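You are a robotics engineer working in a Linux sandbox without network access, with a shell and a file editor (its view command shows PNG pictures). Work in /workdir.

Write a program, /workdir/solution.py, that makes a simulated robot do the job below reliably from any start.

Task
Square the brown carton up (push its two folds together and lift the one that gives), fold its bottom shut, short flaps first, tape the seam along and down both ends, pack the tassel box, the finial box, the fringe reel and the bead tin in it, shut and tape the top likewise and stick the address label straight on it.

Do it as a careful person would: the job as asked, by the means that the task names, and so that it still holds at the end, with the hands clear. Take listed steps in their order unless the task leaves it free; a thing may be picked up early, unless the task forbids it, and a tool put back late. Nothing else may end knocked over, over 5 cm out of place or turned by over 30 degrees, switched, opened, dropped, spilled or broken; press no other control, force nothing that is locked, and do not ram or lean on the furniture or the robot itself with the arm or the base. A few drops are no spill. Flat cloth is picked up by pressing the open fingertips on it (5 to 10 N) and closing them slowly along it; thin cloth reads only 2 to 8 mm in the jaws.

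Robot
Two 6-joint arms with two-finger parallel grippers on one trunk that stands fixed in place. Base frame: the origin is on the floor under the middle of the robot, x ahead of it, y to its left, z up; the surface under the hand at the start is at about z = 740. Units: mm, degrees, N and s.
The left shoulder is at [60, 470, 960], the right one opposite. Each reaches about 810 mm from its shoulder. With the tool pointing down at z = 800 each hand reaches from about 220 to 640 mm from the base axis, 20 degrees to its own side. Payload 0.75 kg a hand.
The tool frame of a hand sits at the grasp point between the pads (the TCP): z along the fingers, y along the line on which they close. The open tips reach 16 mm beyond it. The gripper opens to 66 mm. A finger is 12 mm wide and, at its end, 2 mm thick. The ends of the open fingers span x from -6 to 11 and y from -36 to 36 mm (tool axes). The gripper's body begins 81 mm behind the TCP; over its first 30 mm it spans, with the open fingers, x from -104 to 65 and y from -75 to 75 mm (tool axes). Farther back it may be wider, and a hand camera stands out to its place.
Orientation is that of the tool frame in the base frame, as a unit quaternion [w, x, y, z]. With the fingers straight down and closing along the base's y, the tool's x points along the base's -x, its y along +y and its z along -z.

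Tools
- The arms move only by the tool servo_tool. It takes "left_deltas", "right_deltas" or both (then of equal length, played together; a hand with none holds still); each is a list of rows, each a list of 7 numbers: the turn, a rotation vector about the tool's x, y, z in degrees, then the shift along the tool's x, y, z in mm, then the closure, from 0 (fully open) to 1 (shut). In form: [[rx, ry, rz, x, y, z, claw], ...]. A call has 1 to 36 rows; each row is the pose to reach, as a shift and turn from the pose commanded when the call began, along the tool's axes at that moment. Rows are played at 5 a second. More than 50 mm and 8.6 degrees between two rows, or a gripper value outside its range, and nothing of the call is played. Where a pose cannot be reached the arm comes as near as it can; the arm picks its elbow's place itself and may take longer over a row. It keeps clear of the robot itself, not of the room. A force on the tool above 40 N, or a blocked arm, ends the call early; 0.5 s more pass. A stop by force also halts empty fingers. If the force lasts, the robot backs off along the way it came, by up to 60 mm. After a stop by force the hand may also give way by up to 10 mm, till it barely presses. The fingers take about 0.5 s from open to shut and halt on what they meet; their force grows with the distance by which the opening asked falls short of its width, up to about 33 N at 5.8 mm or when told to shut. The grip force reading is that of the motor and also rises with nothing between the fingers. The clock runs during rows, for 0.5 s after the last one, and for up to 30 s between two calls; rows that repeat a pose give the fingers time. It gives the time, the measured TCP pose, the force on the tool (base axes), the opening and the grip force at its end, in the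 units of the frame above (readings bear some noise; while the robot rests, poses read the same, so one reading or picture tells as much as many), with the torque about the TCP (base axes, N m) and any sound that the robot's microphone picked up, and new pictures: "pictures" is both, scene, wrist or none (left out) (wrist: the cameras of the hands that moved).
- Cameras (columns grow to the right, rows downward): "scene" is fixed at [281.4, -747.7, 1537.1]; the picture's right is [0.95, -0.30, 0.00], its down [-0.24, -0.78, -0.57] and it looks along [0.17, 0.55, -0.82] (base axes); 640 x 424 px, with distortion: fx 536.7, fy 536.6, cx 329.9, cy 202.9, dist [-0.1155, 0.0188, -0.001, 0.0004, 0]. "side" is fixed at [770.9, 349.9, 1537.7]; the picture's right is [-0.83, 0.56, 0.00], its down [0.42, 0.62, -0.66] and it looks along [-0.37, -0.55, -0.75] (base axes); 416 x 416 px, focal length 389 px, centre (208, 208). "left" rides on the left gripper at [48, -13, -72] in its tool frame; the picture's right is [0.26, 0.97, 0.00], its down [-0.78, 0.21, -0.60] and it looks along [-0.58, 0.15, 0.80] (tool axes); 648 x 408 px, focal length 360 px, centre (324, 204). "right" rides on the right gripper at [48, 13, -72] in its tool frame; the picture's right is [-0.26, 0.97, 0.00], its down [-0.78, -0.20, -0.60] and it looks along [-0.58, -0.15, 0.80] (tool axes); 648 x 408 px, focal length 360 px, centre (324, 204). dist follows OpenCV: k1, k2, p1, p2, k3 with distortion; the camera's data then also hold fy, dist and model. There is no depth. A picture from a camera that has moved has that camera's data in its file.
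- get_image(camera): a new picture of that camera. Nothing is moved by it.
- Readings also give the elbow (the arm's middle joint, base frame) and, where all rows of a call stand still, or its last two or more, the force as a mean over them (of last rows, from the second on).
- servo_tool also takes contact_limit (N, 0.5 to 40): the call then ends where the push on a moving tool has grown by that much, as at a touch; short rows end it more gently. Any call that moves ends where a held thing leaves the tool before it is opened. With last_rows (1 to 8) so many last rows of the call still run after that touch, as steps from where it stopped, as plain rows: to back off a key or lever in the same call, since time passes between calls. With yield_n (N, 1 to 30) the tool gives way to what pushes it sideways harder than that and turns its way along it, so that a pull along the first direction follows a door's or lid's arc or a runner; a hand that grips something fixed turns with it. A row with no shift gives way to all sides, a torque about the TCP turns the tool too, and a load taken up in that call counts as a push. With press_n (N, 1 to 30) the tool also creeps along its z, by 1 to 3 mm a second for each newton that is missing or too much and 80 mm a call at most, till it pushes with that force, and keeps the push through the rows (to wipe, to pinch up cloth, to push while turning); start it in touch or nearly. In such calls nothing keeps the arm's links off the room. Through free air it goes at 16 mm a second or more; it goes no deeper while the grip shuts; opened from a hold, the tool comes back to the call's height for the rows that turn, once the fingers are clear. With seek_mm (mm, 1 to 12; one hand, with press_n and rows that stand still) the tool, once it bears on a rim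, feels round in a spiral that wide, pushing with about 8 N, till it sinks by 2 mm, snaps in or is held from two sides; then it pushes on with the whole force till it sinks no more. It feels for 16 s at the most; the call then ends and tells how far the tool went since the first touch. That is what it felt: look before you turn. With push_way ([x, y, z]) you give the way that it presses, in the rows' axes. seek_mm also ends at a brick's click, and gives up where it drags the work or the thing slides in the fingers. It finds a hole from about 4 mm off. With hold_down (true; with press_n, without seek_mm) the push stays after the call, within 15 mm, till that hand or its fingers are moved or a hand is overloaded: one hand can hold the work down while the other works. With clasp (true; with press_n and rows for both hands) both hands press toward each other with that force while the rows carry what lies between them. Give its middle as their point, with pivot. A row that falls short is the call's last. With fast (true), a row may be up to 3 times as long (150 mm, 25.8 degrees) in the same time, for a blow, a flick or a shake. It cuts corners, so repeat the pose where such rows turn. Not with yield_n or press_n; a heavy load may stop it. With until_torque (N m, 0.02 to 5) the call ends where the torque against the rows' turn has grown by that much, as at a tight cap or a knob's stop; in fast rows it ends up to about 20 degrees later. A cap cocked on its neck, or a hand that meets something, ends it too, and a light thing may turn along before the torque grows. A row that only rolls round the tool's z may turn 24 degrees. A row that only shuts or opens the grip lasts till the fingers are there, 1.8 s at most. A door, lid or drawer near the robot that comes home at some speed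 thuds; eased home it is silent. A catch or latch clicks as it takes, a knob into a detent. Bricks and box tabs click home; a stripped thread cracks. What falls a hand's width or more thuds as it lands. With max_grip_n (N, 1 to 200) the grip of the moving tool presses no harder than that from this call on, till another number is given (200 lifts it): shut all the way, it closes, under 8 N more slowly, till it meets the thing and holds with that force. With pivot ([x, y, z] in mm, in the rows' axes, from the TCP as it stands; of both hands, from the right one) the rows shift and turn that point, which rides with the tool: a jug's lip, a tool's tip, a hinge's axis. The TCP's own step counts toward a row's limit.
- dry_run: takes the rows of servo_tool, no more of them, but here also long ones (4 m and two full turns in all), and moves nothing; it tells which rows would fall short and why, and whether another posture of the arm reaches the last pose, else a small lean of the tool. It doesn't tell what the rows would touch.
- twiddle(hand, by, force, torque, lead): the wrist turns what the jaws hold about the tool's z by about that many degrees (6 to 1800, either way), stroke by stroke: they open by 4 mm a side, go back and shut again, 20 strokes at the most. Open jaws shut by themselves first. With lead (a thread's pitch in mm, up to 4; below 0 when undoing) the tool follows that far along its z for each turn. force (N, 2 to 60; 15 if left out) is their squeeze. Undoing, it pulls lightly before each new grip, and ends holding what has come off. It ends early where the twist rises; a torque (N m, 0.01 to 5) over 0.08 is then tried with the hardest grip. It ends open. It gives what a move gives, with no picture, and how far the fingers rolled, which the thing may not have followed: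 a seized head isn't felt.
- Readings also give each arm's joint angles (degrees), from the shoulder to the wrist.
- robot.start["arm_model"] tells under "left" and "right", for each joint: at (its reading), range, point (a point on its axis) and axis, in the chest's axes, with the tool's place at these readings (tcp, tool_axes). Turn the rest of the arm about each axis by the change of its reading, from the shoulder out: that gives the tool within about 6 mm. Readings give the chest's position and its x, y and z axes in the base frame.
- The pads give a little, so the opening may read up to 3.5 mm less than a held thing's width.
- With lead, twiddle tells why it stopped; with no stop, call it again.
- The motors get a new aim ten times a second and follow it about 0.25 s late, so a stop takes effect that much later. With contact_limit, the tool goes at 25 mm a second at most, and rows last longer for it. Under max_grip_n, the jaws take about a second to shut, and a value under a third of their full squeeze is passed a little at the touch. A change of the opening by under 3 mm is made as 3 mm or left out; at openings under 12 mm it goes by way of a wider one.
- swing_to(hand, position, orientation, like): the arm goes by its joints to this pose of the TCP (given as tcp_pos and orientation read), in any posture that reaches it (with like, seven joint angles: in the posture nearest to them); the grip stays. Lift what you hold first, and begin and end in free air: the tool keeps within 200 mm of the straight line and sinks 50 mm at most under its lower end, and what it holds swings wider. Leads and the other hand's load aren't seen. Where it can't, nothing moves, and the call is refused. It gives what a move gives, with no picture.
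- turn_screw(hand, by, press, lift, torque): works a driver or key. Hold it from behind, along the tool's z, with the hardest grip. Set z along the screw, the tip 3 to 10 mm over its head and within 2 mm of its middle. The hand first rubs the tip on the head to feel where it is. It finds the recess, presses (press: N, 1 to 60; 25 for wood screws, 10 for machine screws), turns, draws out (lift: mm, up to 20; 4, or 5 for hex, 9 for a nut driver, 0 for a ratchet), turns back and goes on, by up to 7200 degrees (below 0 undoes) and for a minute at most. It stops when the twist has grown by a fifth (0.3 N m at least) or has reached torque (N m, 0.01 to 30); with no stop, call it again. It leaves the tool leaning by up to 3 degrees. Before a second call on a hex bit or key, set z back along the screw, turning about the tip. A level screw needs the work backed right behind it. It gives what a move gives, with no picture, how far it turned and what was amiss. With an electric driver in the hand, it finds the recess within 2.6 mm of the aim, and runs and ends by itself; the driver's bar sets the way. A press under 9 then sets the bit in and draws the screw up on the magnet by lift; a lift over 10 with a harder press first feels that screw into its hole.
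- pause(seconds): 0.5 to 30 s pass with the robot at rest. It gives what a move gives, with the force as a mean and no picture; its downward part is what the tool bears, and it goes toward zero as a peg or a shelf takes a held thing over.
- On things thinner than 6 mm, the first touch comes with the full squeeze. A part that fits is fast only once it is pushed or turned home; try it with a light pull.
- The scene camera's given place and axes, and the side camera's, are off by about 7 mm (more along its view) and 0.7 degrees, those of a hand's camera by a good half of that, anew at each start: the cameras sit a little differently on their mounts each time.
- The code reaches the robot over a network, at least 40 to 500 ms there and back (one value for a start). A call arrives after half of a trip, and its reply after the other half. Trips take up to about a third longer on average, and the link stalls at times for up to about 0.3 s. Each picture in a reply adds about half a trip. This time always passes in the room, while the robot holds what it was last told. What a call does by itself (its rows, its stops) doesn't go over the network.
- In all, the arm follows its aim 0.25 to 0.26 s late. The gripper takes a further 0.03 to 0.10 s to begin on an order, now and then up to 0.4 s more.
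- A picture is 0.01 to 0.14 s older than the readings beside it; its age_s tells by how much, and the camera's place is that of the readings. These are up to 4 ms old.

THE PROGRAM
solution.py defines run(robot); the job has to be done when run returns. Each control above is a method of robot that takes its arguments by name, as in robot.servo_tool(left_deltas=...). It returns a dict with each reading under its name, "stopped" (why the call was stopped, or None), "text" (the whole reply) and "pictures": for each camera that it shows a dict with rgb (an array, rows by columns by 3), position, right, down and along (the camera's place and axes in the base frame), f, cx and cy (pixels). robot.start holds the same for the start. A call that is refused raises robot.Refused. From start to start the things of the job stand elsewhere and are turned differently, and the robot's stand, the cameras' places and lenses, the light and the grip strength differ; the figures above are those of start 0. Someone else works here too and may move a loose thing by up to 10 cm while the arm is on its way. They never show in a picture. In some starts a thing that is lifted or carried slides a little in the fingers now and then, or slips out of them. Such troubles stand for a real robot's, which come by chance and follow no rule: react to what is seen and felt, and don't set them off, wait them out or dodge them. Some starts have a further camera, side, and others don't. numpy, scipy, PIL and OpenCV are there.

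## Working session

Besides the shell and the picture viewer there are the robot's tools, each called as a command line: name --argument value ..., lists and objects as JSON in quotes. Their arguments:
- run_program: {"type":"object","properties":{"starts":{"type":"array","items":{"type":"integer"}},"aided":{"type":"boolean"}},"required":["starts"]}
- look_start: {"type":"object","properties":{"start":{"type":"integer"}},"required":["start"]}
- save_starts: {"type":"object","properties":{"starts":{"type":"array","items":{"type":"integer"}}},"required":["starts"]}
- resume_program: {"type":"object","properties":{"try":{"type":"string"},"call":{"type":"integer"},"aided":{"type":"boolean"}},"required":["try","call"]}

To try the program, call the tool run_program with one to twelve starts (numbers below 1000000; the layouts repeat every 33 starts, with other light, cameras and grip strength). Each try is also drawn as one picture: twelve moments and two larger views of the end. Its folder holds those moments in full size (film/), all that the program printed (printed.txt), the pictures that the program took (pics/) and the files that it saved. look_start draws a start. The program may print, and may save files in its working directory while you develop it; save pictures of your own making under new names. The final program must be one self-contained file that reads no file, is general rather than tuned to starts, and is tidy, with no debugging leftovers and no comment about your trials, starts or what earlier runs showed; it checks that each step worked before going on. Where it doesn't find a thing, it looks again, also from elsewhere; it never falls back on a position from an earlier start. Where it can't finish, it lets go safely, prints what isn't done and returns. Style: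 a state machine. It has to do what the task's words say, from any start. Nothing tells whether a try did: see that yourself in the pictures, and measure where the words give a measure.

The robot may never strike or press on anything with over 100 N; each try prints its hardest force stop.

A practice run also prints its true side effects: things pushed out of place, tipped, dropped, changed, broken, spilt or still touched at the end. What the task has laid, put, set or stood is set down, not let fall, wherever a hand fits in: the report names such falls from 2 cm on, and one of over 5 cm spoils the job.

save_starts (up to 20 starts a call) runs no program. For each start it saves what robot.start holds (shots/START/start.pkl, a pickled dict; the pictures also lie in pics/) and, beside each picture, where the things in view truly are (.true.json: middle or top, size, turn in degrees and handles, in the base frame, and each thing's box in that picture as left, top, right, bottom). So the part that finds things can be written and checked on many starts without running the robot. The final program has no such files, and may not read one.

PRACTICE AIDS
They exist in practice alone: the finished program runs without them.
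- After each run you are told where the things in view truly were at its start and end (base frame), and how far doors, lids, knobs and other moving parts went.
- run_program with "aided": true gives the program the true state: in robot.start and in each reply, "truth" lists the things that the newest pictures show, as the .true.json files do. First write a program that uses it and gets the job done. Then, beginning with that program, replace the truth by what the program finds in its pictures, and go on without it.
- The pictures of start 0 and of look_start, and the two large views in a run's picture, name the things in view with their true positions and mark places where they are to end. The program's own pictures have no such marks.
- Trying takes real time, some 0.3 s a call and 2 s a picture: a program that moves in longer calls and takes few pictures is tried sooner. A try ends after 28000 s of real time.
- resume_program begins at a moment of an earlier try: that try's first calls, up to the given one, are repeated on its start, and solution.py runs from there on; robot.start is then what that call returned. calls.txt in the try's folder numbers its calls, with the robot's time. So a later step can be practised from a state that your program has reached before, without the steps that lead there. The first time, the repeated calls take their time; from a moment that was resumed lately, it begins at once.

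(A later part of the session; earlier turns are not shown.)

```bash
cd /workdir && wc -l src/*.py && cat src/30_seeing.py
```

```text
   157 src/10_geometry.py
   416 src/20_arms.py
   296 src/30_seeing.py
    84 src/35_things.py
    95 src/38_survey.py
    70 src/39_scene.py
   270 src/40_carton.py
   189 src/50_tape.py
   118 src/60_goods.py
    79 src/70_label.py
   131 src/80_places.py
   427 src/85_job.py
  2332 total
# ---------------------------------------------------------------- seeing
# A thing is a set of convex parts. It is first spotted by its colour; then its outline is fitted to the pictures.

FINGERS_IN_VIEW = (((0, 78), (212, 78), (240, 115), (232, 155), (105, 408), (0, 408)),
                   ((408, 185), (425, 146), (458, 143), (648, 232), (648, 408), (428, 408)))  # open; left camera
TINTS = {"table": ((110, 205), (0.06, 0.52), 0.08), "tan": ((17, 47), (0.2, 0.6), 0.25),
         "purple": ((235, 320), (0.12, 1), 0.12), "yellow": ((45, 75), (0.15, 1), 0.2),
         "red": ((335, 14), (0.25, 1), 0.2)}  # hue, saturation, least value
ERROR_SPREAD = vec(1.5, 0.6, 0.6, 3, 1.2, 1.5, 5, 5, 3, 3, 3, 3, 0.3, 0.3, 0.3)
CELL = 2.5  # of the map of the table
MAP = np.stack(np.meshgrid(np.arange(130, 830, CELL), np.arange(-880, 520, CELL), 0.0), -1)[:, :, 0]


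def covered(size, parts, margin=0):
    """The mask that convex sets of pixels cover."""
    mask = np.zeros(size, np.uint8)
    for pixels in parts:
        cv2.fillConvexPoly(mask, cv2.convexHull(np.round(np.clip(pixels, -9e3, 9e3) * 8).astype(np.int32)), 1, shift=3)
    return cv2.dilate(mask, np.ones((2 * margin + 1,) * 2, np.uint8)) > 0


def sample(image, pixels, order=0, outside=0):
    return map_coordinates(image, [pixels[..., 1], pixels[..., 0]], order=order, cval=outside)


class Shot:
    """A picture of a hand's camera."""

    def __init__(self, arm, picture, other_balls):
        self.arm, self.joints = arm, arm.read
        axes = np.column_stack([picture[name] for name in ("right", "down", "along")])
        self.mount = arm.forward(arm.read).inverse() @ Pose(picture["position"], axes)
        self.focal, self.centre = picture["f"], vec(picture["cx"], picture["cy"]) - 0.5
        self.rgb = cv2.GaussianBlur(np.float32(picture["rgb"]) / 255, (0, 0), 0.7)
        self.hsv = cv2.cvtColor(self.rgb, cv2.COLOR_RGB2HSV)
        self.size = self.rgb.shape[:2]
        fingers = covered(self.size, [vec(*corners) for corners in FINGERS_IN_VIEW])[:, ::-arm.side]
        other_arm = self.cover([block(middle, [1.8 * radius] * 3) for middle, radius in zip(*other_balls)], 6)
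        self.free = ~fingers & ~other_arm

    def camera(self):
        errors = self.arm.errors
        return self.arm.true_pose(self.joints) @ Pose(self.mount.p + errors[9:12], turn(errors[12:]) @ self.mount.R)

    def depth(self, points):
        return self.camera().inverse()(points)[..., 2]

    def project(self, points, camera=None):
        local = (camera or self.camera()).inverse()(points)
        return self.focal * local[..., :2] / np.maximum(local[..., 2:], 20) + self.centre

    def cover(self, parts, margin=0):
        camera = self.camera()
        ahead = [part for part in parts if camera.inverse()(part)[:, 2].max() > 30]
        return covered(self.size, [self.project(part, camera) for part in ahead], margin)

    def shows(self, point):
        return self.depth(point) > 30 and sample(self.free, self.project(block(point, (90, 90, 0)))).all()

    def colours(self, pixels):
        return np.stack([sample(self.rgb[..., channel], pixels, 1) for channel in range(3)], -1)

    def tinted(self, tint):
        hue, saturation, value = np.moveaxis(self.hsv, 2, 0)
        if tint == "white":
            table = np.median(np.append(value[self.tinted("table")], 0.6))
            return (value > 0.45 + 0.55 * table) & (saturation < 0.25)
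        if tint == "not white":
            return ~self.tinted("white")
        if tint == "pale":  # glare bleaches yellow
            return self.tinted("white") | self.tinted("yellow")
        (low, high), (weakest, strongest), darkest = TINTS[tint]
        of_hue = (hue - low) % 360 <= (high - low) % 360
        return of_hue & (saturation >= weakest) & (saturation <= strongest) & (value >= darkest)

    def beside(self, things):
        """Where the picture is free of the robot and of these things."""
        return self.free & ~self.cover([part for thing in things for part in thing.parts()], 3)


class Look:
    """How a kind of thing shows.

    Its shape gives convex parts for x, y, yaw and `more` values, each a usual value and its spread; the last `loose`
    parts are too rough to be fitted. It is spotted by marks of a tint on a ground, at one of its yaws.
    `up` tells which side of it is up.
    """

    def __init__(self, shape, marks, tint, yaws, more=(), ground="table", loose=0, up=None):
        self.shape, self.marks, self.tint, self.yaws = shape, marks, tint, yaws
        self.more, self.ground, self.loose, self.up = np.reshape(more, (-1, 2)), ground, loose, up


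class Thing:
    """A thing of some look at some place."""

    def __init__(self, look, x, y, yaw):
        self.look = look
        self.guess = vec(x, y, yaw, *look.more[:, 0])
        self.spread = vec(100, 100, 30 if len(look.yaws) > 1 else 0.01, *look.more[:, 1])
        self.values = self.guess.copy()

    def parts(self):
        return self.look.shape(*self.values)

    @property
    def place(self):
        return on_table(*self.values[:3])


def on_table(x, y, yaw):
    return Pose((x, y, TABLE), rot_z(yaw))


def rigid(*parts):
    """The shape of a thing whose parts are given round the middle of its foot."""
    return lambda x, y, yaw: [on_table(x, y, yaw)(part) for part in parts]


def tint_maps(shots, height, tints, others):
    """For the map's cells at a height: whether any picture shows them, and the share in which they have each tint."""
    counts, *votes = np.zeros((1 + len(tints), *MAP.shape[:2]), np.float32)
    for shot in shots:
        pixels = shot.project(MAP + height * UP)
        seen = sample(shot.beside(others), pixels) & (shot.depth(MAP + height * UP) > 30)
        counts += seen
        for tint, vote in zip(tints, votes):
            vote += seen & sample(shot.tinted(tint), pixels)
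    return [np.minimum(counts, 1), *(vote / np.maximum(counts, 1) for vote in votes)]


def spot(shots, look, others=(), count=3):
    """The things of a look where its marks fit the pictures best, each with a score of up to 1."""
    def mean(image, mask):
        return cv2.filter2D(image, -1, mask / mask.sum(), borderType=cv2.BORDER_CONSTANT)

    height = TABLE + np.mean([mark[:, 2].max() for mark in look.marks])
    seen, own, ground = tint_maps(shots, height, (look.tint, look.ground), others)
    half = int(max(np.linalg.norm(mark[:, :2], axis=1).max() for mark in look.marks) / CELL) + 9
    scores = []
    for yaw in look.yaws:
        outline = [(mark @ rot_z(yaw).T)[:, :2] / CELL + half for mark in look.marks]
        inside, near, far = (covered((2 * half + 1,) * 2, outline, margin) for margin in (0, 2, 7))
        scores.append(mean(own, inside) * mean(ground - own, far & ~near) / np.maximum(mean(seen, far & ~near), 0.5))
    best, found = np.max(scores, axis=0), []
    for _ in range(count):
        _, score, _, (column, row) = cv2.minMaxLoc(best)
        yaw = look.yaws[np.argmax([image[row, column] for image in scores])]
        found.append((score, Thing(look, *MAP[row, column, :2], yaw)))
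        cv2.circle(best, (column, row), 14, 0, -1)
    return found


class Sighting:
    """Where a picture shows the outline of a thing, sought within a reach in pixels of where it should be."""

    def __init__(self, shot, thing, reach, others=()):
        self.shot, self.thing = shot, thing
        parts = thing.parts()
        corners = np.vstack(parts)
        pixels, depths = shot.project(corners), shot.depth(corners)
        self.slack = max(2, 1.5 * shot.focal / max(depths.mean(), 100))  # the pixels by which a good fit may miss
        ends, shares, first = [np.zeros((0, 2), int)], [np.zeros(0)], 0
        for part in parts[:len(parts) - thing.look.loose]:
            hull = first + cv2.convexHull(np.float32(pixels[first:first + len(part)]), returnPoints=False).ravel()
            first += len(part)
            for a, b in zip(hull, np.roll(hull, -1)):
                length = np.linalg.norm(pixels[b] - pixels[a])
                if min(depths[[a, b]]) > 50 and length > 3:
                    count = max(int(length / 8), 1)
                    ends.append(np.tile((a, b), (count, 1)))
                    shares.append((np.arange(count) + 0.5) / count)
        self.ends, self.shares = np.vstack(ends), np.concatenate(shares)
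        along = pixels[self.ends[:, 1]] - pixels[self.ends[:, 0]]
        self.normals = along[:, ::-1] * (1, -1) / np.linalg.norm(along, axis=1, keepdims=True)
        self.found = shot.project(self.points(corners))
        free, own = shot.beside(others), shot.cover(parts[:1] if thing.look.tint == "white" else parts)
        self.keep(np.all([sample(free & ~own, self.found + step * self.normals) for step in (2.5, 5)], axis=0))
        self.search(reach, free)

    def keep(self, which):
        self.ends, self.shares, self.normals, self.found = (
            field[which] for field in (self.ends, self.shares, self.normals, self.found))

    def search(self, reach, free):
        """Moves each point to the nearest step from the thing to its ground, and there to the colour between them.

        A point at an edge before some other background neither counts for the thing nor against it.
        """
        shot = self.shot
        ground = shot.tinted("not white" if self.thing.look.tint == "white" else self.thing.look.ground)
        steps = np.arange(-reach - 3, reach + 4)
        lines = self.found[:, None] + (steps[:, None] + 0.5) * self.normals[:, None]
        outside, inside = (sliding_window_view(sample(mask & free, lines), 7, axis=1) for mask in (ground, ~ground))
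        edges = inside[..., :3].all(2) & outside[..., 3:].all(2)
        nearest = np.argmin(np.abs(steps[3:-3]) + 1e3 * ~edges, axis=1)
        within, beyond = (shot.colours(self.found + step * self.normals) for step in (-3, 3))
        plain = np.linalg.norm(within - beyond, axis=1) < 0.12 * np.linalg.norm(within, axis=1)
        self.sought = np.sum(edges.any(1) | plain | outside[:, reach].any(1))
        self.found = self.found + steps[3:-3][nearest, None] * self.normals
        self.keep(edges.any(1))
        fine = np.arange(-3, 3.1, 0.5)
        for _ in range(2):
            lines = self.found[:, None] + fine[:, None] * self.normals[:, None]
            colours = shot.colours(lines)
            step = colours[:, 0] - colours[:, -1]
            share = ((colours - colours[:, -1:]) * step[:, None]).sum(2) / ((step ** 2).sum(1, keepdims=True) + 1e-6)
            self.found = self.found + (np.clip(share, 0, 1).sum(1, keepdims=True) - len(fine) / 2) / 2 * self.normals

    def points(self, corners):
        shares = self.shares[:, None]
        return (1 - shares) * corners[self.ends[:, 0]] + shares * corners[self.ends[:, 1]]

    def misses(self, camera=None, corners=None):
        """By how many pixels the thing's outline lies outside what the picture shows."""
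        points = self.points(np.vstack(self.thing.parts()) if corners is None else corners)
        return ((self.shot.project(points, camera) - self.found) * self.normals).sum(1)


def nudged(values, compute):
    """What is computed with each of the values made a hundredth greater in turn."""
    results = []
    for i in range(len(values)):
        values[i] += 0.01
        results.append(compute())
        values[i] -= 0.01
    return results


def adjust(sightings, scale, arms=()):
    """Moves the things, and the errors of these arms, till the outlines fit; misses beyond the scale count little."""
    sightings = [sighting for sighting in sightings if len(sighting.found)]
    unknowns = {arm: (arm.errors, np.zeros(len(ERROR_SPREAD)), ERROR_SPREAD) for arm in arms}
    unknowns.update({s.thing: (s.thing.values, s.thing.guess, s.thing.spread) for s in sightings})
    if not sightings:
        return
    bounds = np.cumsum([0, *(len(values) for values, _, _ in unknowns.values())])
    columns = {owner: np.arange(low, high) for owner, low, high in zip(unknowns, bounds, bounds[1:])}
    for _ in range(3):
        values, guess, spread = (np.concatenate(field) for field in zip(*unknowns.values()))
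        matrix, slope = np.diag(spread ** -2.0), (values - guess) / spread ** 2
        shapes = {thing: [np.vstack(parts) for parts in (thing.parts(), *nudged(thing.values, thing.parts))]
                  for thing in {s.thing for s in sightings}}
        cameras = {shot: [shot.camera(), *(nudged(shot.arm.errors, shot.camera) if shot.arm in arms else ())]
                   for shot in {s.shot for s in sightings}}
        for s in sightings:
            (camera, *other_cameras), (corners, *other_corners) = cameras[s.shot], shapes[s.thing]
            misses = s.misses(camera, corners)
            changes = 100 * (np.array([*(s.misses(camera, other) for other in other_corners),
                                       *(s.misses(other, corners) for other in other_cameras)]) - misses)
            which = np.r_[columns[s.thing], columns.get(s.shot.arm, np.zeros(0, int))]
            weighted = changes / (1 + (misses / scale) ** 2) / max(scale, 1.5) ** 2
            matrix[np.ix_(which, which)] += weighted @ changes.T
            slope[which] += weighted @ misses
        step = np.linalg.solve(matrix, slope)
        for owner, (values, _, _) in unknowns.items():
            values -= step[columns[owner]]


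def fit(shots, things, reaches=(24, 12, 6, 4), arms=(), others=()):
    """Fits things to pictures, coarse to fine; gives the last sightings."""
    for reach in reaches:
        sightings = [Sighting(shot, thing, reach, [other for other in (*things, *others) if other is not thing])
                     for shot in shots for thing in things]
        adjust(sightings, reach / 4, arms)
    return sightings


def agreement(sightings):
    """The number of outline points that lie where the pictures show an edge, and their share."""
    near = sum(int((np.abs(sighting.misses()) < sighting.slack).sum()) for sighting in sightings)
    return near, near / max(sum(sighting.sought for sighting in sightings), 1)


def locate(shots, looks, others=(), expected=None):
    """The thing of one of these looks that the pictures show, or None; it is first sought where it is expected."""
    def worth(thing):
        near, share = agreement(fit(shots, [thing], (30, 15, 8, 4), others=others))
        return share * min(near / 20, 1) * (abs(thing.values[2] - thing.guess[2]) < 40)

    hoped = [] if expected is None else [Thing(look, *expected) for look in looks]
    rated = [(worth(thing), thing) for thing in hoped]
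    if not any(fitting > 0.6 for fitting, _ in rated):
        spotted = [(worth(thing), score, thing) for look in looks for score, thing in spot(shots, look, others)
                   if score > 0.12]
        rated = [(fitting * score, thing) for fitting, score, thing in spotted if fitting > 0.55]
    return max(rated, key=lambda pair: pair[0], default=(0, None))[1]


def view(arm, eye, target, roll=0.0):
    """The hand's pose that has its camera at the eye, with the target between and above the fingertips."""
    along, right = unit((-0.58, -0.15 * arm.side, 0.8)), unit((-0.26 * arm.side, 0.97, 0))
    mount = Pose((48, 13 * arm.side, -72), axes_zy(along, np.cross(along, right)))
    sight = vec(*target) - vec(*eye)
    outward = heading(azimuth(vec(*target) - arm.shoulder) + roll)
    return Pose(eye, axes_zy(sight, outward + UP)) @ Pose((0, 0, 0), rot_x(-10)) @ mount.inverse()
```

```bash
cd /workdir && cat dev/off.py dev/ck.py dev/t15.py dev/ed.py; cat runs/087_start129/ck.txt | tail -12
```

```text
# offline: loads the sources
import glob,pickle,json,sys,time
_src=''.join(open(f).read()+'\n' for f in sorted(glob.glob('/workdir/src/[1-8]*.py')))
open('/tmp/off_src.py','w').write(_src); exec(compile(_src,'/tmp/off_src.py','exec'))
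np.set_printoptions(precision=1,suppress=True,linewidth=220)
def overlay(shot,sightings,scale=1):
    im=np.ascontiguousarray((shot.rgb[:,:,::-1]*255).astype(np.uint8)); im[~shot.free]//=2
    im=cv2.resize(im,None,fx=scale,fy=scale,interpolation=cv2.INTER_CUBIC)
    for s in sightings:
        if s.shot is not shot or not len(s.found): continue
        P=shot.project(s.points(np.vstack(s.thing.parts())))
        for p,q,m in zip(P,s.found,s.misses()):
            a,b=[tuple(np.round(((x+.5)*scale-.5)*4).astype(int).tolist()) for x in(p,q)]
            cv2.line(im,a,b,(0,0,255),1,shift=2); cv2.circle(im,a,4,(0,255,0) if abs(m)<2 else (0,0,255),-1,shift=2)
    return im
def sheet(ims,cols,out='/workdir/v/a.png',scale=1):
    ims=[cv2.resize(i,None,fx=scale,fy=scale,interpolation=cv2.INTER_AREA) for i in ims]
    while len(ims)%cols: ims.append(ims[0]*0)
    cv2.imwrite(out,np.vstack([np.hstack(ims[i:i+cols]) for i in range(0,len(ims),cols)]))
NOBALLS=(np.zeros((0,3)),np.zeros(0))
def survey(s,run=54):
    out,T=pickle.load(open(f'/workdir/runs/{run:03d}_start{s}/survey.pkl','rb')); arms={h:Arm(h) for h in HANDS}; shots=[]
    for h,q,p,oq,_ in out:
        a=arms[h]; a.read=q; o=arms[HANDS[h=='left']]; shots.append(Shot(a,p,o.balls(oq)))
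    return arms,shots,T
STARTS=(18,1,4,6,7,9,20,21)
def calibrated(s):
    arms,shots,T=survey(s); E,V=pickle.load(open('/tmp/cal54.pkl','rb'))[s]
    for h in HANDS: arms[h].errors=E[h].copy()
    return arms,shots,T,V
TN={'label':'address label','carton':'brown carton','tape gun':'red tape gun',**{g:g for g in GOODS}}
def report(th,T):
    o=[]
    for n,t in th.items():
        if TN[n] not in T: continue
        u=T[TN[n]]; dy=wrap(t.values[2]-u['yaw']-{'carton':180,'label':90}.get(n,0),180 if 'box' in n else 360) if t.spread[2]>1 else 0
        o.append(f'{n[:4]} {t.values[0]-u["centre"][0]:.0f} {t.values[1]-u["centre"][1]:.0f} {dy:.1f}')
    return ' | '.join(o)
from PIL import Image
def look_of(k): return LOOKS[k[1]] if k[0]=='LOOKS' else globals()[k[0]](*k[1:])
def records(run):
    out=[]
    with open(f'/workdir/runs/{run}/moves.pkl','rb') as f:
        while True:
            try: out.append(pickle.load(f))
            except EOFError: return out
def load_run(run):
    "shots by call number, and the 'see' records"
    R=records(run); shots={}
    J={tuple(json.load(open(f))['position']):f for f in sorted(glob.glob(f'/workdir/runs/{run}/pics/*.json')) if f.endswith(('left.json','right.json')) and 'true' not in f}
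    K=np.array(list(J)); F=list(J.values())
    class Lazy(dict):
        def __missing__(s,n):
            _,_,h,q,e,p,balls,T=next(r for r in R if r[0]=='shot' and r[1]==n)
            a=Arm(h); a.read=q; a.errors=e.copy(); f=F[np.argmin(np.abs(K-p['position']).sum(1))]
            sh=Shot(a,dict(p,rgb=np.array(Image.open(f[:-4]+'png').convert('RGB'))),balls); sh.truth=T; sh.file=f[:-4]+'png'; s[n]=sh; return sh
    return Lazy(),[r for r in R if r[0]=='see']
def others_of(see):
    o=[]
    for k,v in see[6].values():
        t=Thing(look_of(k),*v[:3]); t.values=v.copy(); o.append(t)
    return o
def wire(im,shot,parts,c=(0,255,255)):
    for part in parts:
        cv2.polylines(im,[cv2.convexHull(np.round(shot.project(part)).astype(np.int32))],True,c,1)
    return im
# loads sources + dev wrapper; load_ck(run,n) -> job,name,n,truth,when
import glob,os,sys
os.chdir('/tmp')
exec(''.join(open(f).read()+'\n' for f in sorted(glob.glob('/workdir/src/[1-8]*.py'))+['/workdir/dev/dev.py']))
os.chdir('/workdir'); print=builtins.print; SPY=None
def load_ck(run,n): return Unpk(open(f'/workdir/runs/{run}/ck{n}.pkl','rb')).load()
def cks(run): return [(int(l.split()[0]),l.split()[2]) for l in open(f'/workdir/runs/{run}/ck.txt')]
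# t15.py globs : colour of fingers, table and carton in the survey pictures of each camera
exec(open('/workdir/dev/off.py').read())
out={}
for run in sorted(p.split('/')[-1] for g in sys.argv[1:] for p in glob.glob('/workdir/runs/'+g)):
    s=int(run.split('start')[1])
    if any(k[0]==s for k in out): continue
    try: R=records(run); T=pickle.load(open(f'/workdir/runs/{run}/truth0.pkl','rb')); S,_=load_run(run); ns=[r[1] for r in R if r[0]=='shot'][:14]; shots=[S[n] for n in ns]
    except Exception as e: continue
    c=T['brown carton']; th=Thing(LOOKS['carton'],*c['centre'][:2],c['yaw']+180); P=np.vstack(th.parts()); m=P.mean(0); L=th.place.inverse()(P); lo,hi=L.min(0),L.max(0); mid=(lo+hi)/2; h=(hi-lo)/2
    g=np.array(list(product(np.linspace(-1,1,15),repeat=2))); card=th.place(np.c_[mid[:2]+g*h[:2]*.7,np.full(len(g),10)]); e=g[np.abs(g).max(1)==1]; ring=th.place(np.c_[mid[:2]+e*(h[:2]+35),np.zeros(len(e))]); ring=ring[ring[:,0]>300]
    for hand in HANDS:
        F,Tb,C=[],[],[]
        for sh in shots:
            if sh.arm.name!=hand: continue
            raw=getattr(sh,'raw',sh.rgb); f=covered(sh.size,[vec(*c) for c in FINGERS_IN_VIEW])[:,::-sh.arm.side]; f=cv2.erode(f.astype(np.uint8),np.ones((35,35)))>0
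            F.append(np.median(sh.rgb[f],axis=0))
            for pts,acc in((ring,Tb),(card,C)):
                px=sh.project(pts); ok=sample(sh.free,px)>0
                if ok.sum()>12: acc.append(np.median(sh.colours(px[ok]),axis=0))
        out[s,hand]=(run,np.array(F),np.array(Tb),np.array(C))
pickle.dump(out,open('/tmp/colours.pkl','wb'))
lr=lambda a:np.log(a[...,[0,2]]/a[...,[1]])
A=np.array([[np.median(lr(x),axis=0) for x in v[1:]] for v in out.values()]); np.set_printoptions(precision=3)
print(len(A),'mean',A.mean(0).ravel(),'\nsd',A.std(0).ravel(),'\nsd after finger balance',(A-A[:,:1]).std(0).ravel(),'\nsd after table balance',(A-A[:,1:2]).std(0).ravel(),'\nwithin camera',np.mean([[lr(x).std(0) for x in v[1:]] for v in out.values()],axis=0).ravel())
K=list(out); hsv=lambda a:cv2.cvtColor(np.float32(np.median(a,axis=0))[None,None],cv2.COLOR_RGB2HSV)[0,0]
for i in [*np.argsort(A[:,1,0]-A[:,1,1])[[0,1,2,len(A)//2,-5,-4,-3,-2,-1]]]: print(K[i],A[i].ravel(),'table',hsv(out[K[i]][2]),'card',hsv(out[K[i]][3]),'fingers',np.median(out[K[i]][1],axis=0))
def sub(f,*pairs):
    p=f if f.startswith(('dev/','dry')) else f'src/{f}.py'; s=open(p).read()
    for a,b in zip(pairs[::2],pairs[1::2]):
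        assert s.count(a)>=1,(f,a)
        s=s.replace(a,b)
    open(p,'w').write(s)
def block(f,first,after,new):
    p=f if f.startswith(('dev/','dry')) else f'src/{f}.py'; s=open(p).read(); a=s.index(first); b=s.index(after,a+1) if after else len(s)
    open(p,'w').write(s[:a]+new+s[b:])
247 567.8 pack
247 567.8 fold_short
257 590.5 fold_long
276 637.6 tape
304 684.4 tape
304 684.4 put_gun_back
339 744.9 put_gun_back
344 750.0 put_gun_back
349 755.1 put_gun_back
354 760.3 put_gun_back
359 765.4 put_gun_back
364 770.6 put_gun_back
```

```bash
cd /workdir && cat src/20_arms.py
```

```text
# ---------------------------------------------------------------- arms

UPPER_ARM = vec(60, 0, 300)
FOREARM = 300.0
HAND_LENGTH = 199.7
TIP = 16.0
OPENING = 66.0
JOINT_LOW = vec(-175, -104, 11.3, -175, -105, -175)
JOINT_HIGH = vec(175, 70, 178, 175, 126, 175)
STRAIGHT = 10.0  # degrees of wrist bend, under which its two rolls cannot be told apart
GIVE = vec(0.67, 0.162, 0.165, 0.9, 0.62, 2.6)  # degrees that a joint yields to one N m
DRAG = vec(0.22, 0.55, 0.40, 0.11, 0.07, 0.27)  # degrees that it trails by its friction
HAND_BALLS = np.array([(0, 0, -180, 42), (0, 0, -140, 42), (-45, 0, -108, 36), (-78, 0, -108, 36), (44, 0, -84, 34),
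                       *((0, y, -96, 26) for y in (-58, -20, 20, 58))])  # x, y, z, radius
FINGER_BALLS = np.array([(0, 1, 10, 7), (0, 4, -10, 10), (0, 7, -35, 15), (0, 10, -62, 19)])
MARGIN = 30.0  # kept from everything on the way through free air


class Way:
    """A waypoint of one hand; what is left out stays, except the push, which ends."""

    def __init__(self, pose=None, gap=None, push=(0, 0, 0)):
        self.pose, self.gap, self.push = pose, gap, vec(*push)


def tip_at(point, axes):
    """The TCP pose that has the fingertips at a point."""
    return Pose(vec(*point) - TIP * axes[:, 2], axes)


def finely(poses):
    """A path of poses, in steps short enough to follow the wrist by."""
    steps = poses[:1]
    for start, end in zip(poses, poses[1:]):
        count = int(np.max(np.divide(start.apart(end), (40, 8)))) + 1
        steps += [start.blend(end, (i + 1) / count) for i in range(count)]
    return steps


class Arm:
    """One arm: its kinematics, the errors of its readings and what it was last told."""

    def __init__(self, name):
        self.name = name
        self.side = 1 if name == "right" else -1
        self.shoulder = vec(60, -470 * self.side, 960)
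        self.errors = np.zeros(15)  # joint zeros, base shift, camera shift, camera turn
        self.read = self.sent = self.goal = None
        self.astray = False  # the servo has fallen short, so that `sent` is not quite what it holds to
        self.gap = self.gap_goal = OPENING
        self.force = np.zeros(3)
        self.push = np.zeros(3)
        self.trail = np.zeros(6)
        self.empty()

    def empty(self):
        self.held = 0.0  # the width of what the fingers hold
        self.load = (0.0, np.zeros(3))  # weight in N and its place in the tool's axes
        self.point = vec(0, 0, TIP)  # where the hand, or what it holds, pushes
        self.carried = np.zeros((0, 4))  # balls round what it holds

    def chain(self, q):
        """Joint axes, points on them and the TCP pose of the ideal arm."""
        s = self.side
        base = rot_z(s * q[0])
        elbow = self.shoulder + base @ rot_y(q[1]) @ UPPER_ARM
        fore = base @ rot_y(q[1] + q[2])
        wrist = elbow + FOREARM * fore[:, 2]
        rolled = fore @ rot_z(s * q[3])
        tool = rolled @ rot_y(q[4]) @ rot_z(s * q[5])
        axes = np.array([s * UP, base[:, 1], base[:, 1], s * fore[:, 2], rolled[:, 1], s * tool[:, 2]])
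        points = np.array([self.shoulder, self.shoulder, elbow, wrist, wrist, wrist])
        return axes, points, Pose(wrist + HAND_LENGTH * tool[:, 2], tool)

    def forward(self, q):
        return self.chain(q)[2]

    def inverse(self, pose, near=None):
        """Joint angles of the ideal arm; beyond its reach, those of the stretched arm."""
        s = self.side
        w = pose.p - HAND_LENGTH * pose.R[:, 2] - self.shoulder
        upper = np.linalg.norm(UPPER_ARM)
        kink = np.degrees(np.arctan2(UPPER_ARM[0], UPPER_ARM[2]))
        c = (w @ w - upper ** 2 - FOREARM ** 2) / (2 * upper * FOREARM)
        bend = np.arccos(np.clip(c, -1, 1))
        lift = np.arctan2(np.hypot(w[0], w[1]), w[2])
        lift -= np.arctan2(FOREARM * np.sin(bend), upper + FOREARM * np.cos(bend))
        yaw, q2, q3 = azimuth(w), np.degrees(lift) - kink, np.degrees(bend) + kink
        m = (rot_z(yaw) @ rot_y(q2 + q3)).T @ pose.R
        q4, q6 = azimuth(m[:, 2]), azimuth((-m[2, 0], m[2, 1]))
        q5 = np.degrees(np.arccos(np.clip(m[2, 2], -1, 1)))
        both = [vec(s * yaw, q2, q3, s * q4, q5, s * q6),
                vec(s * yaw, q2, q3, s * wrap(q4 + 180), -q5, s * wrap(q6 + 180))]
        if near is None:
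            return min(both, key=lambda q: abs(q[3]))
        for q in both:
            q[[3, 5]] = near[[3, 5]] + wrap(q[[3, 5]] - near[[3, 5]])
        return min(both, key=lambda q: np.abs(q - near).sum())

    def true_pose(self, q, errors=None):
        errors = self.errors if errors is None else errors
        return self.forward(q + errors[:6]).shifted(errors[6:9])

    def joints_for(self, pose, near=None):
        """The joint readings at which the tool truly has this pose."""
        zeros = self.errors[:6]
        return self.inverse(pose.shifted(-self.errors[6:9]), None if near is None else near + zeros) - zeros

    def room(self, q):
        """Degrees left to the nearest joint limit; not over 0 if the arm is stretched out."""
        return min((q + self.errors[:6] - JOINT_LOW).min(), (q - JOINT_LOW).min(), (JOINT_HIGH - q).min())

    def postures(self, poses):
        """For each way of holding the wrist, the joint angles along a path of poses."""
        plain = self.joints_for(poses[0])
        flipped = plain * vec(1, 1, 1, 1, -1, 1) + vec(0, 0, 0, 180, 0, 180)
        flipped[[3, 5]] = wrap(flipped[[3, 5]])
        tracks = []
        for q in (plain, flipped):
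            track = []
            for pose in poses:
                q = self.joints_for(pose, q)
                track.append(q)
            tracks.append(np.array(track))
        return tracks

    def track_room(self, track):
        """Degrees left to the limits along a track; a wrist that rolls fast counts as a limit."""
        jerk = np.abs(np.diff(track[:, 3], prepend=track[0, 3])).max()
        return min(min(self.room(q) for q in track), 60 - jerk)

    def best_track(self, poses):
        """The roomier posture; of two with room enough, the nearer. With a load the wrist is seldom flipped."""
        def worth(track):
            flips = track[0, 4] * self.goal[4] < 0
            flipping = flips * (14 if self.held else 1)
            return min(self.track_room(track), 20) - np.abs(track[0] - self.goal).max() / 100 - flipping

        return max(self.postures(poses), key=worth)

    def hover(self, q, height):
        """Joint angles that have the fingertips higher up, with the wrist held as it is."""
        def miss(bends):
            tip = self.true_pose(np.r_[q[0], bends, q[3:]])((0, 0, TIP)) - target
            return [tip[2], tip @ heading(self.side * q[0]) / 2, (bends[1] - q[2]) / 10]

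        if height <= 0:
            return q
        target = self.true_pose(q)((0, 0, TIP)) + height * UP
        return np.r_[q[0], least_squares(miss, q[1:3], bounds=((-100, min(25, q[2] - 1)), (90, 180))).x, q[3:]]

    def balls(self, q):
        """Middles and radii of balls that cover the forearm, the hand and what it holds."""
        _, points, tool = self.chain(q + self.errors[:6])
        finger = FINGER_BALLS + vec(0, self.gap_goal / 2, 0, 0)
        hand = np.vstack([HAND_BALLS, finger, finger * vec(1, -1, 1, 1), self.carried])
        middles = np.vstack([np.linspace(points[2], points[3], 7), tool(hand[:, :3])]) + self.errors[6:9]
        return middles, np.r_[np.full(7, 38), hand[:, 3]]

    @property
    def pose(self):
        return self.true_pose(self.read)

    @property
    def aimed(self):
        return self.true_pose(self.goal)

    @property
    def busy(self):
        return self.held > 0 or self.push.any()

    @property
    def lag(self):
        """How far the point at which the hand pushes lies from where it was sent."""
        return self.pose(self.point) - self.aimed(self.point)

    def command_for(self, q, trail, push):
        """The pose to ask for, so that the soft joints come to q and press with the push."""
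        axes, points, tool = self.chain(q)
        shoulder, elbow, wrist = points[1:4]
        loads = [(1, -7.85 * UP, shoulder + 0.65 * (elbow - shoulder)),
                 (2, -3.14 * UP, elbow + 0.35 * (wrist - elbow)),
                 (3, -3.92 * UP, elbow + 0.85 * (wrist - elbow)),
                 (4, -1.08 * UP, wrist + 45 * tool.R[:, 2]),
                 (5, -5.40 * UP, wrist + tool.R @ vec(-12, 0, 105)),
                 (5, -self.load[0] * UP, tool(self.load[1])),
                 (5, -push, tool(self.point))]
        torque = np.zeros(6)
        for last, force, place in loads:
            torque[:last + 1] += np.sum(np.cross(place - points, force) * axes, axis=1)[:last + 1] / 1000
        return self.forward(q - GIVE * torque + DRAG * trail)


class Robot:
    """Moves the hands along true poses in the base frame."""

    def __init__(self, link):
        self.link = link
        self.heard = []
        self.arms = {name: Arm(name) for name in HANDS}
        self.left, self.right = self.arms["left"], self.arms["right"]
        self.things = {"table": Solid(Pose(TABLE * UP), block((500, 0, -100), (4000, 4000, 200))),
                       "platform": Solid(Pose(TABLE * UP), block((0, 0, 43), (372, 1400, 100))),
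                       "leaflet": Solid(Pose((610, -230, TABLE), rot_y(38)), block((100, 0, 150), (200, 500, 300)))}
        self.note(link.start)
        for arm in self.arms.values():
            arm.goal = arm.read

    def other(self, arm):
        return self.right if arm is self.left else self.left

    def note(self, reply):
        for name, arm in self.arms.items():
            if name + "_tcp_pos" in reply:
                arm.read = np.delete(vec(*reply[name + "_joint angles"]), 2)
                arm.gap, arm.force = reply[name + "_finger_gap"], vec(*reply[name + "_ft_force"])
        for line in reply["text"].splitlines():
            if line.startswith("heard"):
                self.heard += re.findall(r"\w+", line)[1:]
        return reply

    def sounds(self):
        """What has been heard since the last asking."""
        heard, self.heard = self.heard, []
        return heard

    def swing(self, arm, q):
        """Goes by the joints through free air; also settles what the commanded pose is."""
        pose = arm.command_for(q, np.zeros(6), np.zeros(3))
        try:
            reply = self.link.swing_to(hand=arm.name, position=pose.p.tolist(), orientation=to_quaternion(pose.R),
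                                       like=np.insert(q, 2, 0).tolist())
        except self.link.Refused as why:
            raise NoSwing(f"the {arm.name} arm cannot swing: {why}")
        self.note(reply)
        arm.sent, arm.goal, arm.trail, arm.push, arm.astray = pose, q, np.zeros(6), np.zeros(3), False
        if reply["stopped"]:
            self.halted()
            raise Trouble(reply["stopped"])

    def halted(self):
        """A stop leaves both hands commanded to stay where they are."""
        for arm in self.arms.values():
            arm.goal, arm.trail, arm.push = arm.read, np.zeros(6), np.zeros(3)
            arm.sent = arm.command_for(arm.read, arm.trail, arm.push)

    def plan(self, legs, speed, spin):
        """Rows of (joints, gap, push) for each hand that the legs name."""
        arms = [arm for arm in self.arms.values() if any(arm.name in leg for leg in legs)]
        now = {arm.name: (arm.goal, arm.gap_goal, arm.push) for arm in arms}
        rows = []
        for leg in legs:
            count, ends = leg.get("rows", 1), {}
            for arm in arms:
                q, gap, push = now[arm.name]
                way = leg.get(arm.name, Way(push=push))
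                start = arm.true_pose(q)
                target = start if way.pose is None else way.pose
                by_joints = not isinstance(target, Pose)
                if by_joints:
                    track = [arm.true_pose(q + t * (target - q)) for t in np.linspace(0, 1, 9)]
                    shift, angle = 8 * np.max([a.apart(b) for a, b in zip(track, track[1:])], axis=0)
                else:
                    shift, angle = start.apart(target)
                count = max(count, 5 * shift / leg.get("speed", speed), 5 * angle / leg.get("spin", spin))
                ends[arm.name] = (start, target, by_joints, gap if way.gap is None else way.gap, way.push)
            count = int(np.ceil(count - 1e-6))
            begin = dict(now)
            for t in np.arange(1, count + 1) / count:
                for arm in arms:
                    start, target, by_joints, gap, push = ends[arm.name]
                    q0, gap0, push0 = begin[arm.name]
                    if by_joints:
                        q = q0 + t * (target - q0)
                    else:
                        q = arm.joints_for(start.blend(target, t, arm.point), now[arm.name][0])
                    if (q < JOINT_LOW - 4).any() or (q > JOINT_HIGH + 2).any():
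                        raise Trouble(f"the {arm.name} arm cannot reach {np.round(arm.true_pose(q).p)}")
                    now[arm.name] = (q, gap0 + t * (gap - gap0), push0 + t * (push - push0))
                rows.append(dict(now))
        return arms, rows

    def commands(self, arms, rows):
        """The poses and gaps to ask for, in steps that one row of the servo can take."""
        steps, before = [], {arm.name: (arm.sent, arm.gap_goal) for arm in arms}
        for row in rows:
            after = {}
            for arm in arms:
                q, gap, push = row[arm.name]
                arm.trail = np.clip(arm.trail + (q - arm.goal) / (0.5 * DRAG), -1, 1)
                arm.goal, arm.gap_goal, arm.push = q, gap, push
                after[arm.name] = (arm.command_for(q, arm.trail, push), gap)
            shift, angle = np.max([before[name][0].apart(after[name][0]) for name in after], axis=0)
            count = int(max(shift / 48, angle / 8.3)) + 1
            steps += [{name: (before[name][0].blend(pose, (i + 1) / count), gap) for name, (pose, gap) in after.items()}
                      for i in range(count)]
            before = after
        return steps

    def move(self, *legs, speed=200.0, spin=37.0, **options):
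        """Plays legs of the form {hand: Way}; a Way holds a pose or joint angles."""
        arms, rows = self.plan(legs, speed, spin)
        steps = self.commands(arms, rows)
        for first in range(0, len(steps), 36):
            deltas = {}
            for arm in arms:
                origin = arm.sent.inverse()
                deltas[arm.name + "_deltas"] = lines = []
                for arm.sent, gap in (step[arm.name] for step in steps[first:first + 36]):
                    delta = origin @ arm.sent
                    lines.append([*rotvec_of(delta.R).tolist(), *delta.p.tolist(),
                                  float(np.clip(1 - gap / OPENING, 0, 1))])
            try:
                reply = self.note(self.link.servo_tool(**deltas, **options))
            except self.link.Refused as why:
                self.halted()
                raise Trouble(f"a move is refused: {why}")
            if reply["stopped"]:
                self.halted()
                for arm in arms:
                    arm.gap_goal = OPENING * (1 - deltas[arm.name + "_deltas"][-1][-1])
            for arm in arms:
                arm.astray |= f"{arm.name} hand out of reach" in reply["text"]
                if arm.gap < arm.held - 13:
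                    arm.empty()
                    raise Slip(f"the {arm.name} hand has lost what it held")
            if reply["stopped"]:
                raise Trouble(reply["stopped"])

    def clearance(self, arm, q, other_q=None, leave_out=()):
        """The least gap from an arm to the things in the room and to the other arm, if its joints are given."""
        middles, radii = arm.balls(q)
        gaps = [solid.distance(middles) for name, solid in self.things.items() if name not in leave_out]
        if other_q is not None:
            theirs, their_radii = self.other(arm).balls(other_q)
            gaps.append((np.linalg.norm(middles[:, None] - theirs, axis=2) - their_radii).min(1))
        return (np.min(gaps, axis=0) - radii).min()

    def shortfall(self, routes):
        """By how much routes that are played together come too near to anything, except about their ends."""
        tracks = {name: np.vstack([np.linspace(a, b, 8 + 24 * (i == 2))
                                   for i, (a, b) in enumerate(zip(route, route[1:]))])
                  for name, route in routes.items()}
        worst = 0.0
        for name, track in tracks.items():
            arm, other = self.arms[name], HANDS[name == "left"]
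            others = tracks.get(other, [self.arms[other].goal] * len(track))
            gaps = vec(*(self.clearance(arm, q, other_q) for q, other_q in zip(track, others)))
            places = np.array([arm.forward(q).p for q in track])
            needed = [np.interp(np.linalg.norm(places - places[end], axis=1), (130, 230),
                                (min(gaps[end] - 5, MARGIN), MARGIN)) for end in (0, -1)]
            worst = max(worst, (np.minimum(*needed) - gaps).max())
        return worst

    def route(self, arm, end):
        """Joint angles on a way up, across and down that is no higher than need be."""
        routes = []
        for level in (TABLE, 830, 900, 980, 1060, 1140, 1220):
            rise, fall = (level - arm.true_pose(q)((0, 0, TIP))[2] for q in (arm.goal, end))
            route = [arm.goal, arm.hover(arm.goal, rise / 2), arm.hover(arm.goal, rise),
                     arm.hover(end, fall), arm.hover(end, fall / 2), end]
            routes.append((self.shortfall({arm.name: route}), route))
            if routes[-1][0] == 0:
                break
        return min(routes, key=lambda pair: pair[0])[1]

    def travel(self, **paths):
        """Takes each hand through free air to the start of its path, in a posture that suits the whole path."""
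        self.reach({name: Way(self.arms[name].best_track(finely([way.pose for way in path]))[0], path[0].gap)
                    for name, path in paths.items()})

    def flip_aside(self, arm, bend):
        """Passes the straight wrist far from everything and with no other joint moving."""
        before, after = (vec(15, -10, 125, 0, np.copysign(STRAIGHT + 2, side), 0) for side in (arm.goal[4], bend))
        self.reach({arm.name: Way(before)}, detour=False)
        self.swing(arm, after)

    def reach(self, leg, detour=True):
        """Goes to joint angles; the servo cannot pass a straight wrist, so that bit is swung."""
        routes = {name: self.route(self.arms[name], way.pose) for name, way in leg.items()}
        if len(routes) > 1 and self.shortfall(routes) > 5:
            for name in sorted(routes, key=lambda name: self.shortfall({name: routes[name]})):
                self.reach({name: leg[name]}, detour)
            return
        if self.shortfall(routes) > MARGIN - 5:
            raise Trouble(f"no free way for the {' and '.join(routes)} hand")
        legs = [{name: Way(route[i], leg[name].gap if i > 2 else None) for name, route in routes.items()
                 if i == 5 or (route[i] != route[i - 1]).any()} for i in range(1, 6)]
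        before, beyond = {}, {}
        for name, (_, _, start, end, _, _) in routes.items():
            if start[4] * end[4] < 0 or min(abs(start[4]), abs(end[4])) < STRAIGHT - 1:
                span = end[4] - start[4] or 1e-3
                first, last = np.clip(sorted((bend - start[4]) / span for bend in (-STRAIGHT, STRAIGHT)), 0, 1)
                beyond[name] = start + last * (end - start)
                before[name] = Way(start + first * (end - start), leg[name].gap)
        if beyond:
            self.move(*filter(None, legs[:2]), {**legs[2], **before})
            for name, q in beyond.items():
                try:
                    self.swing(self.arms[name], q)
                except NoSwing:
                    if not detour:
                        raise
                    self.flip_aside(self.arms[name], q[4])
                    self.reach(leg, detour=False)
                    return
            legs = legs[2:]
        self.move(*filter(None, legs))
        for arm in (self.arms[name] for name in leg if self.arms[name].astray):
            self.swing(arm, arm.goal)

    def go(self, arm, *ways, **options):
        self.move(*({arm.name: way if isinstance(way, Way) else Way(way)} for way in ways), **options)

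    def set_gap(self, arm, gap, rows=3, **options):
        self.move({arm.name: Way(gap=gap, push=arm.push)}, {"rows": rows}, **options)
```

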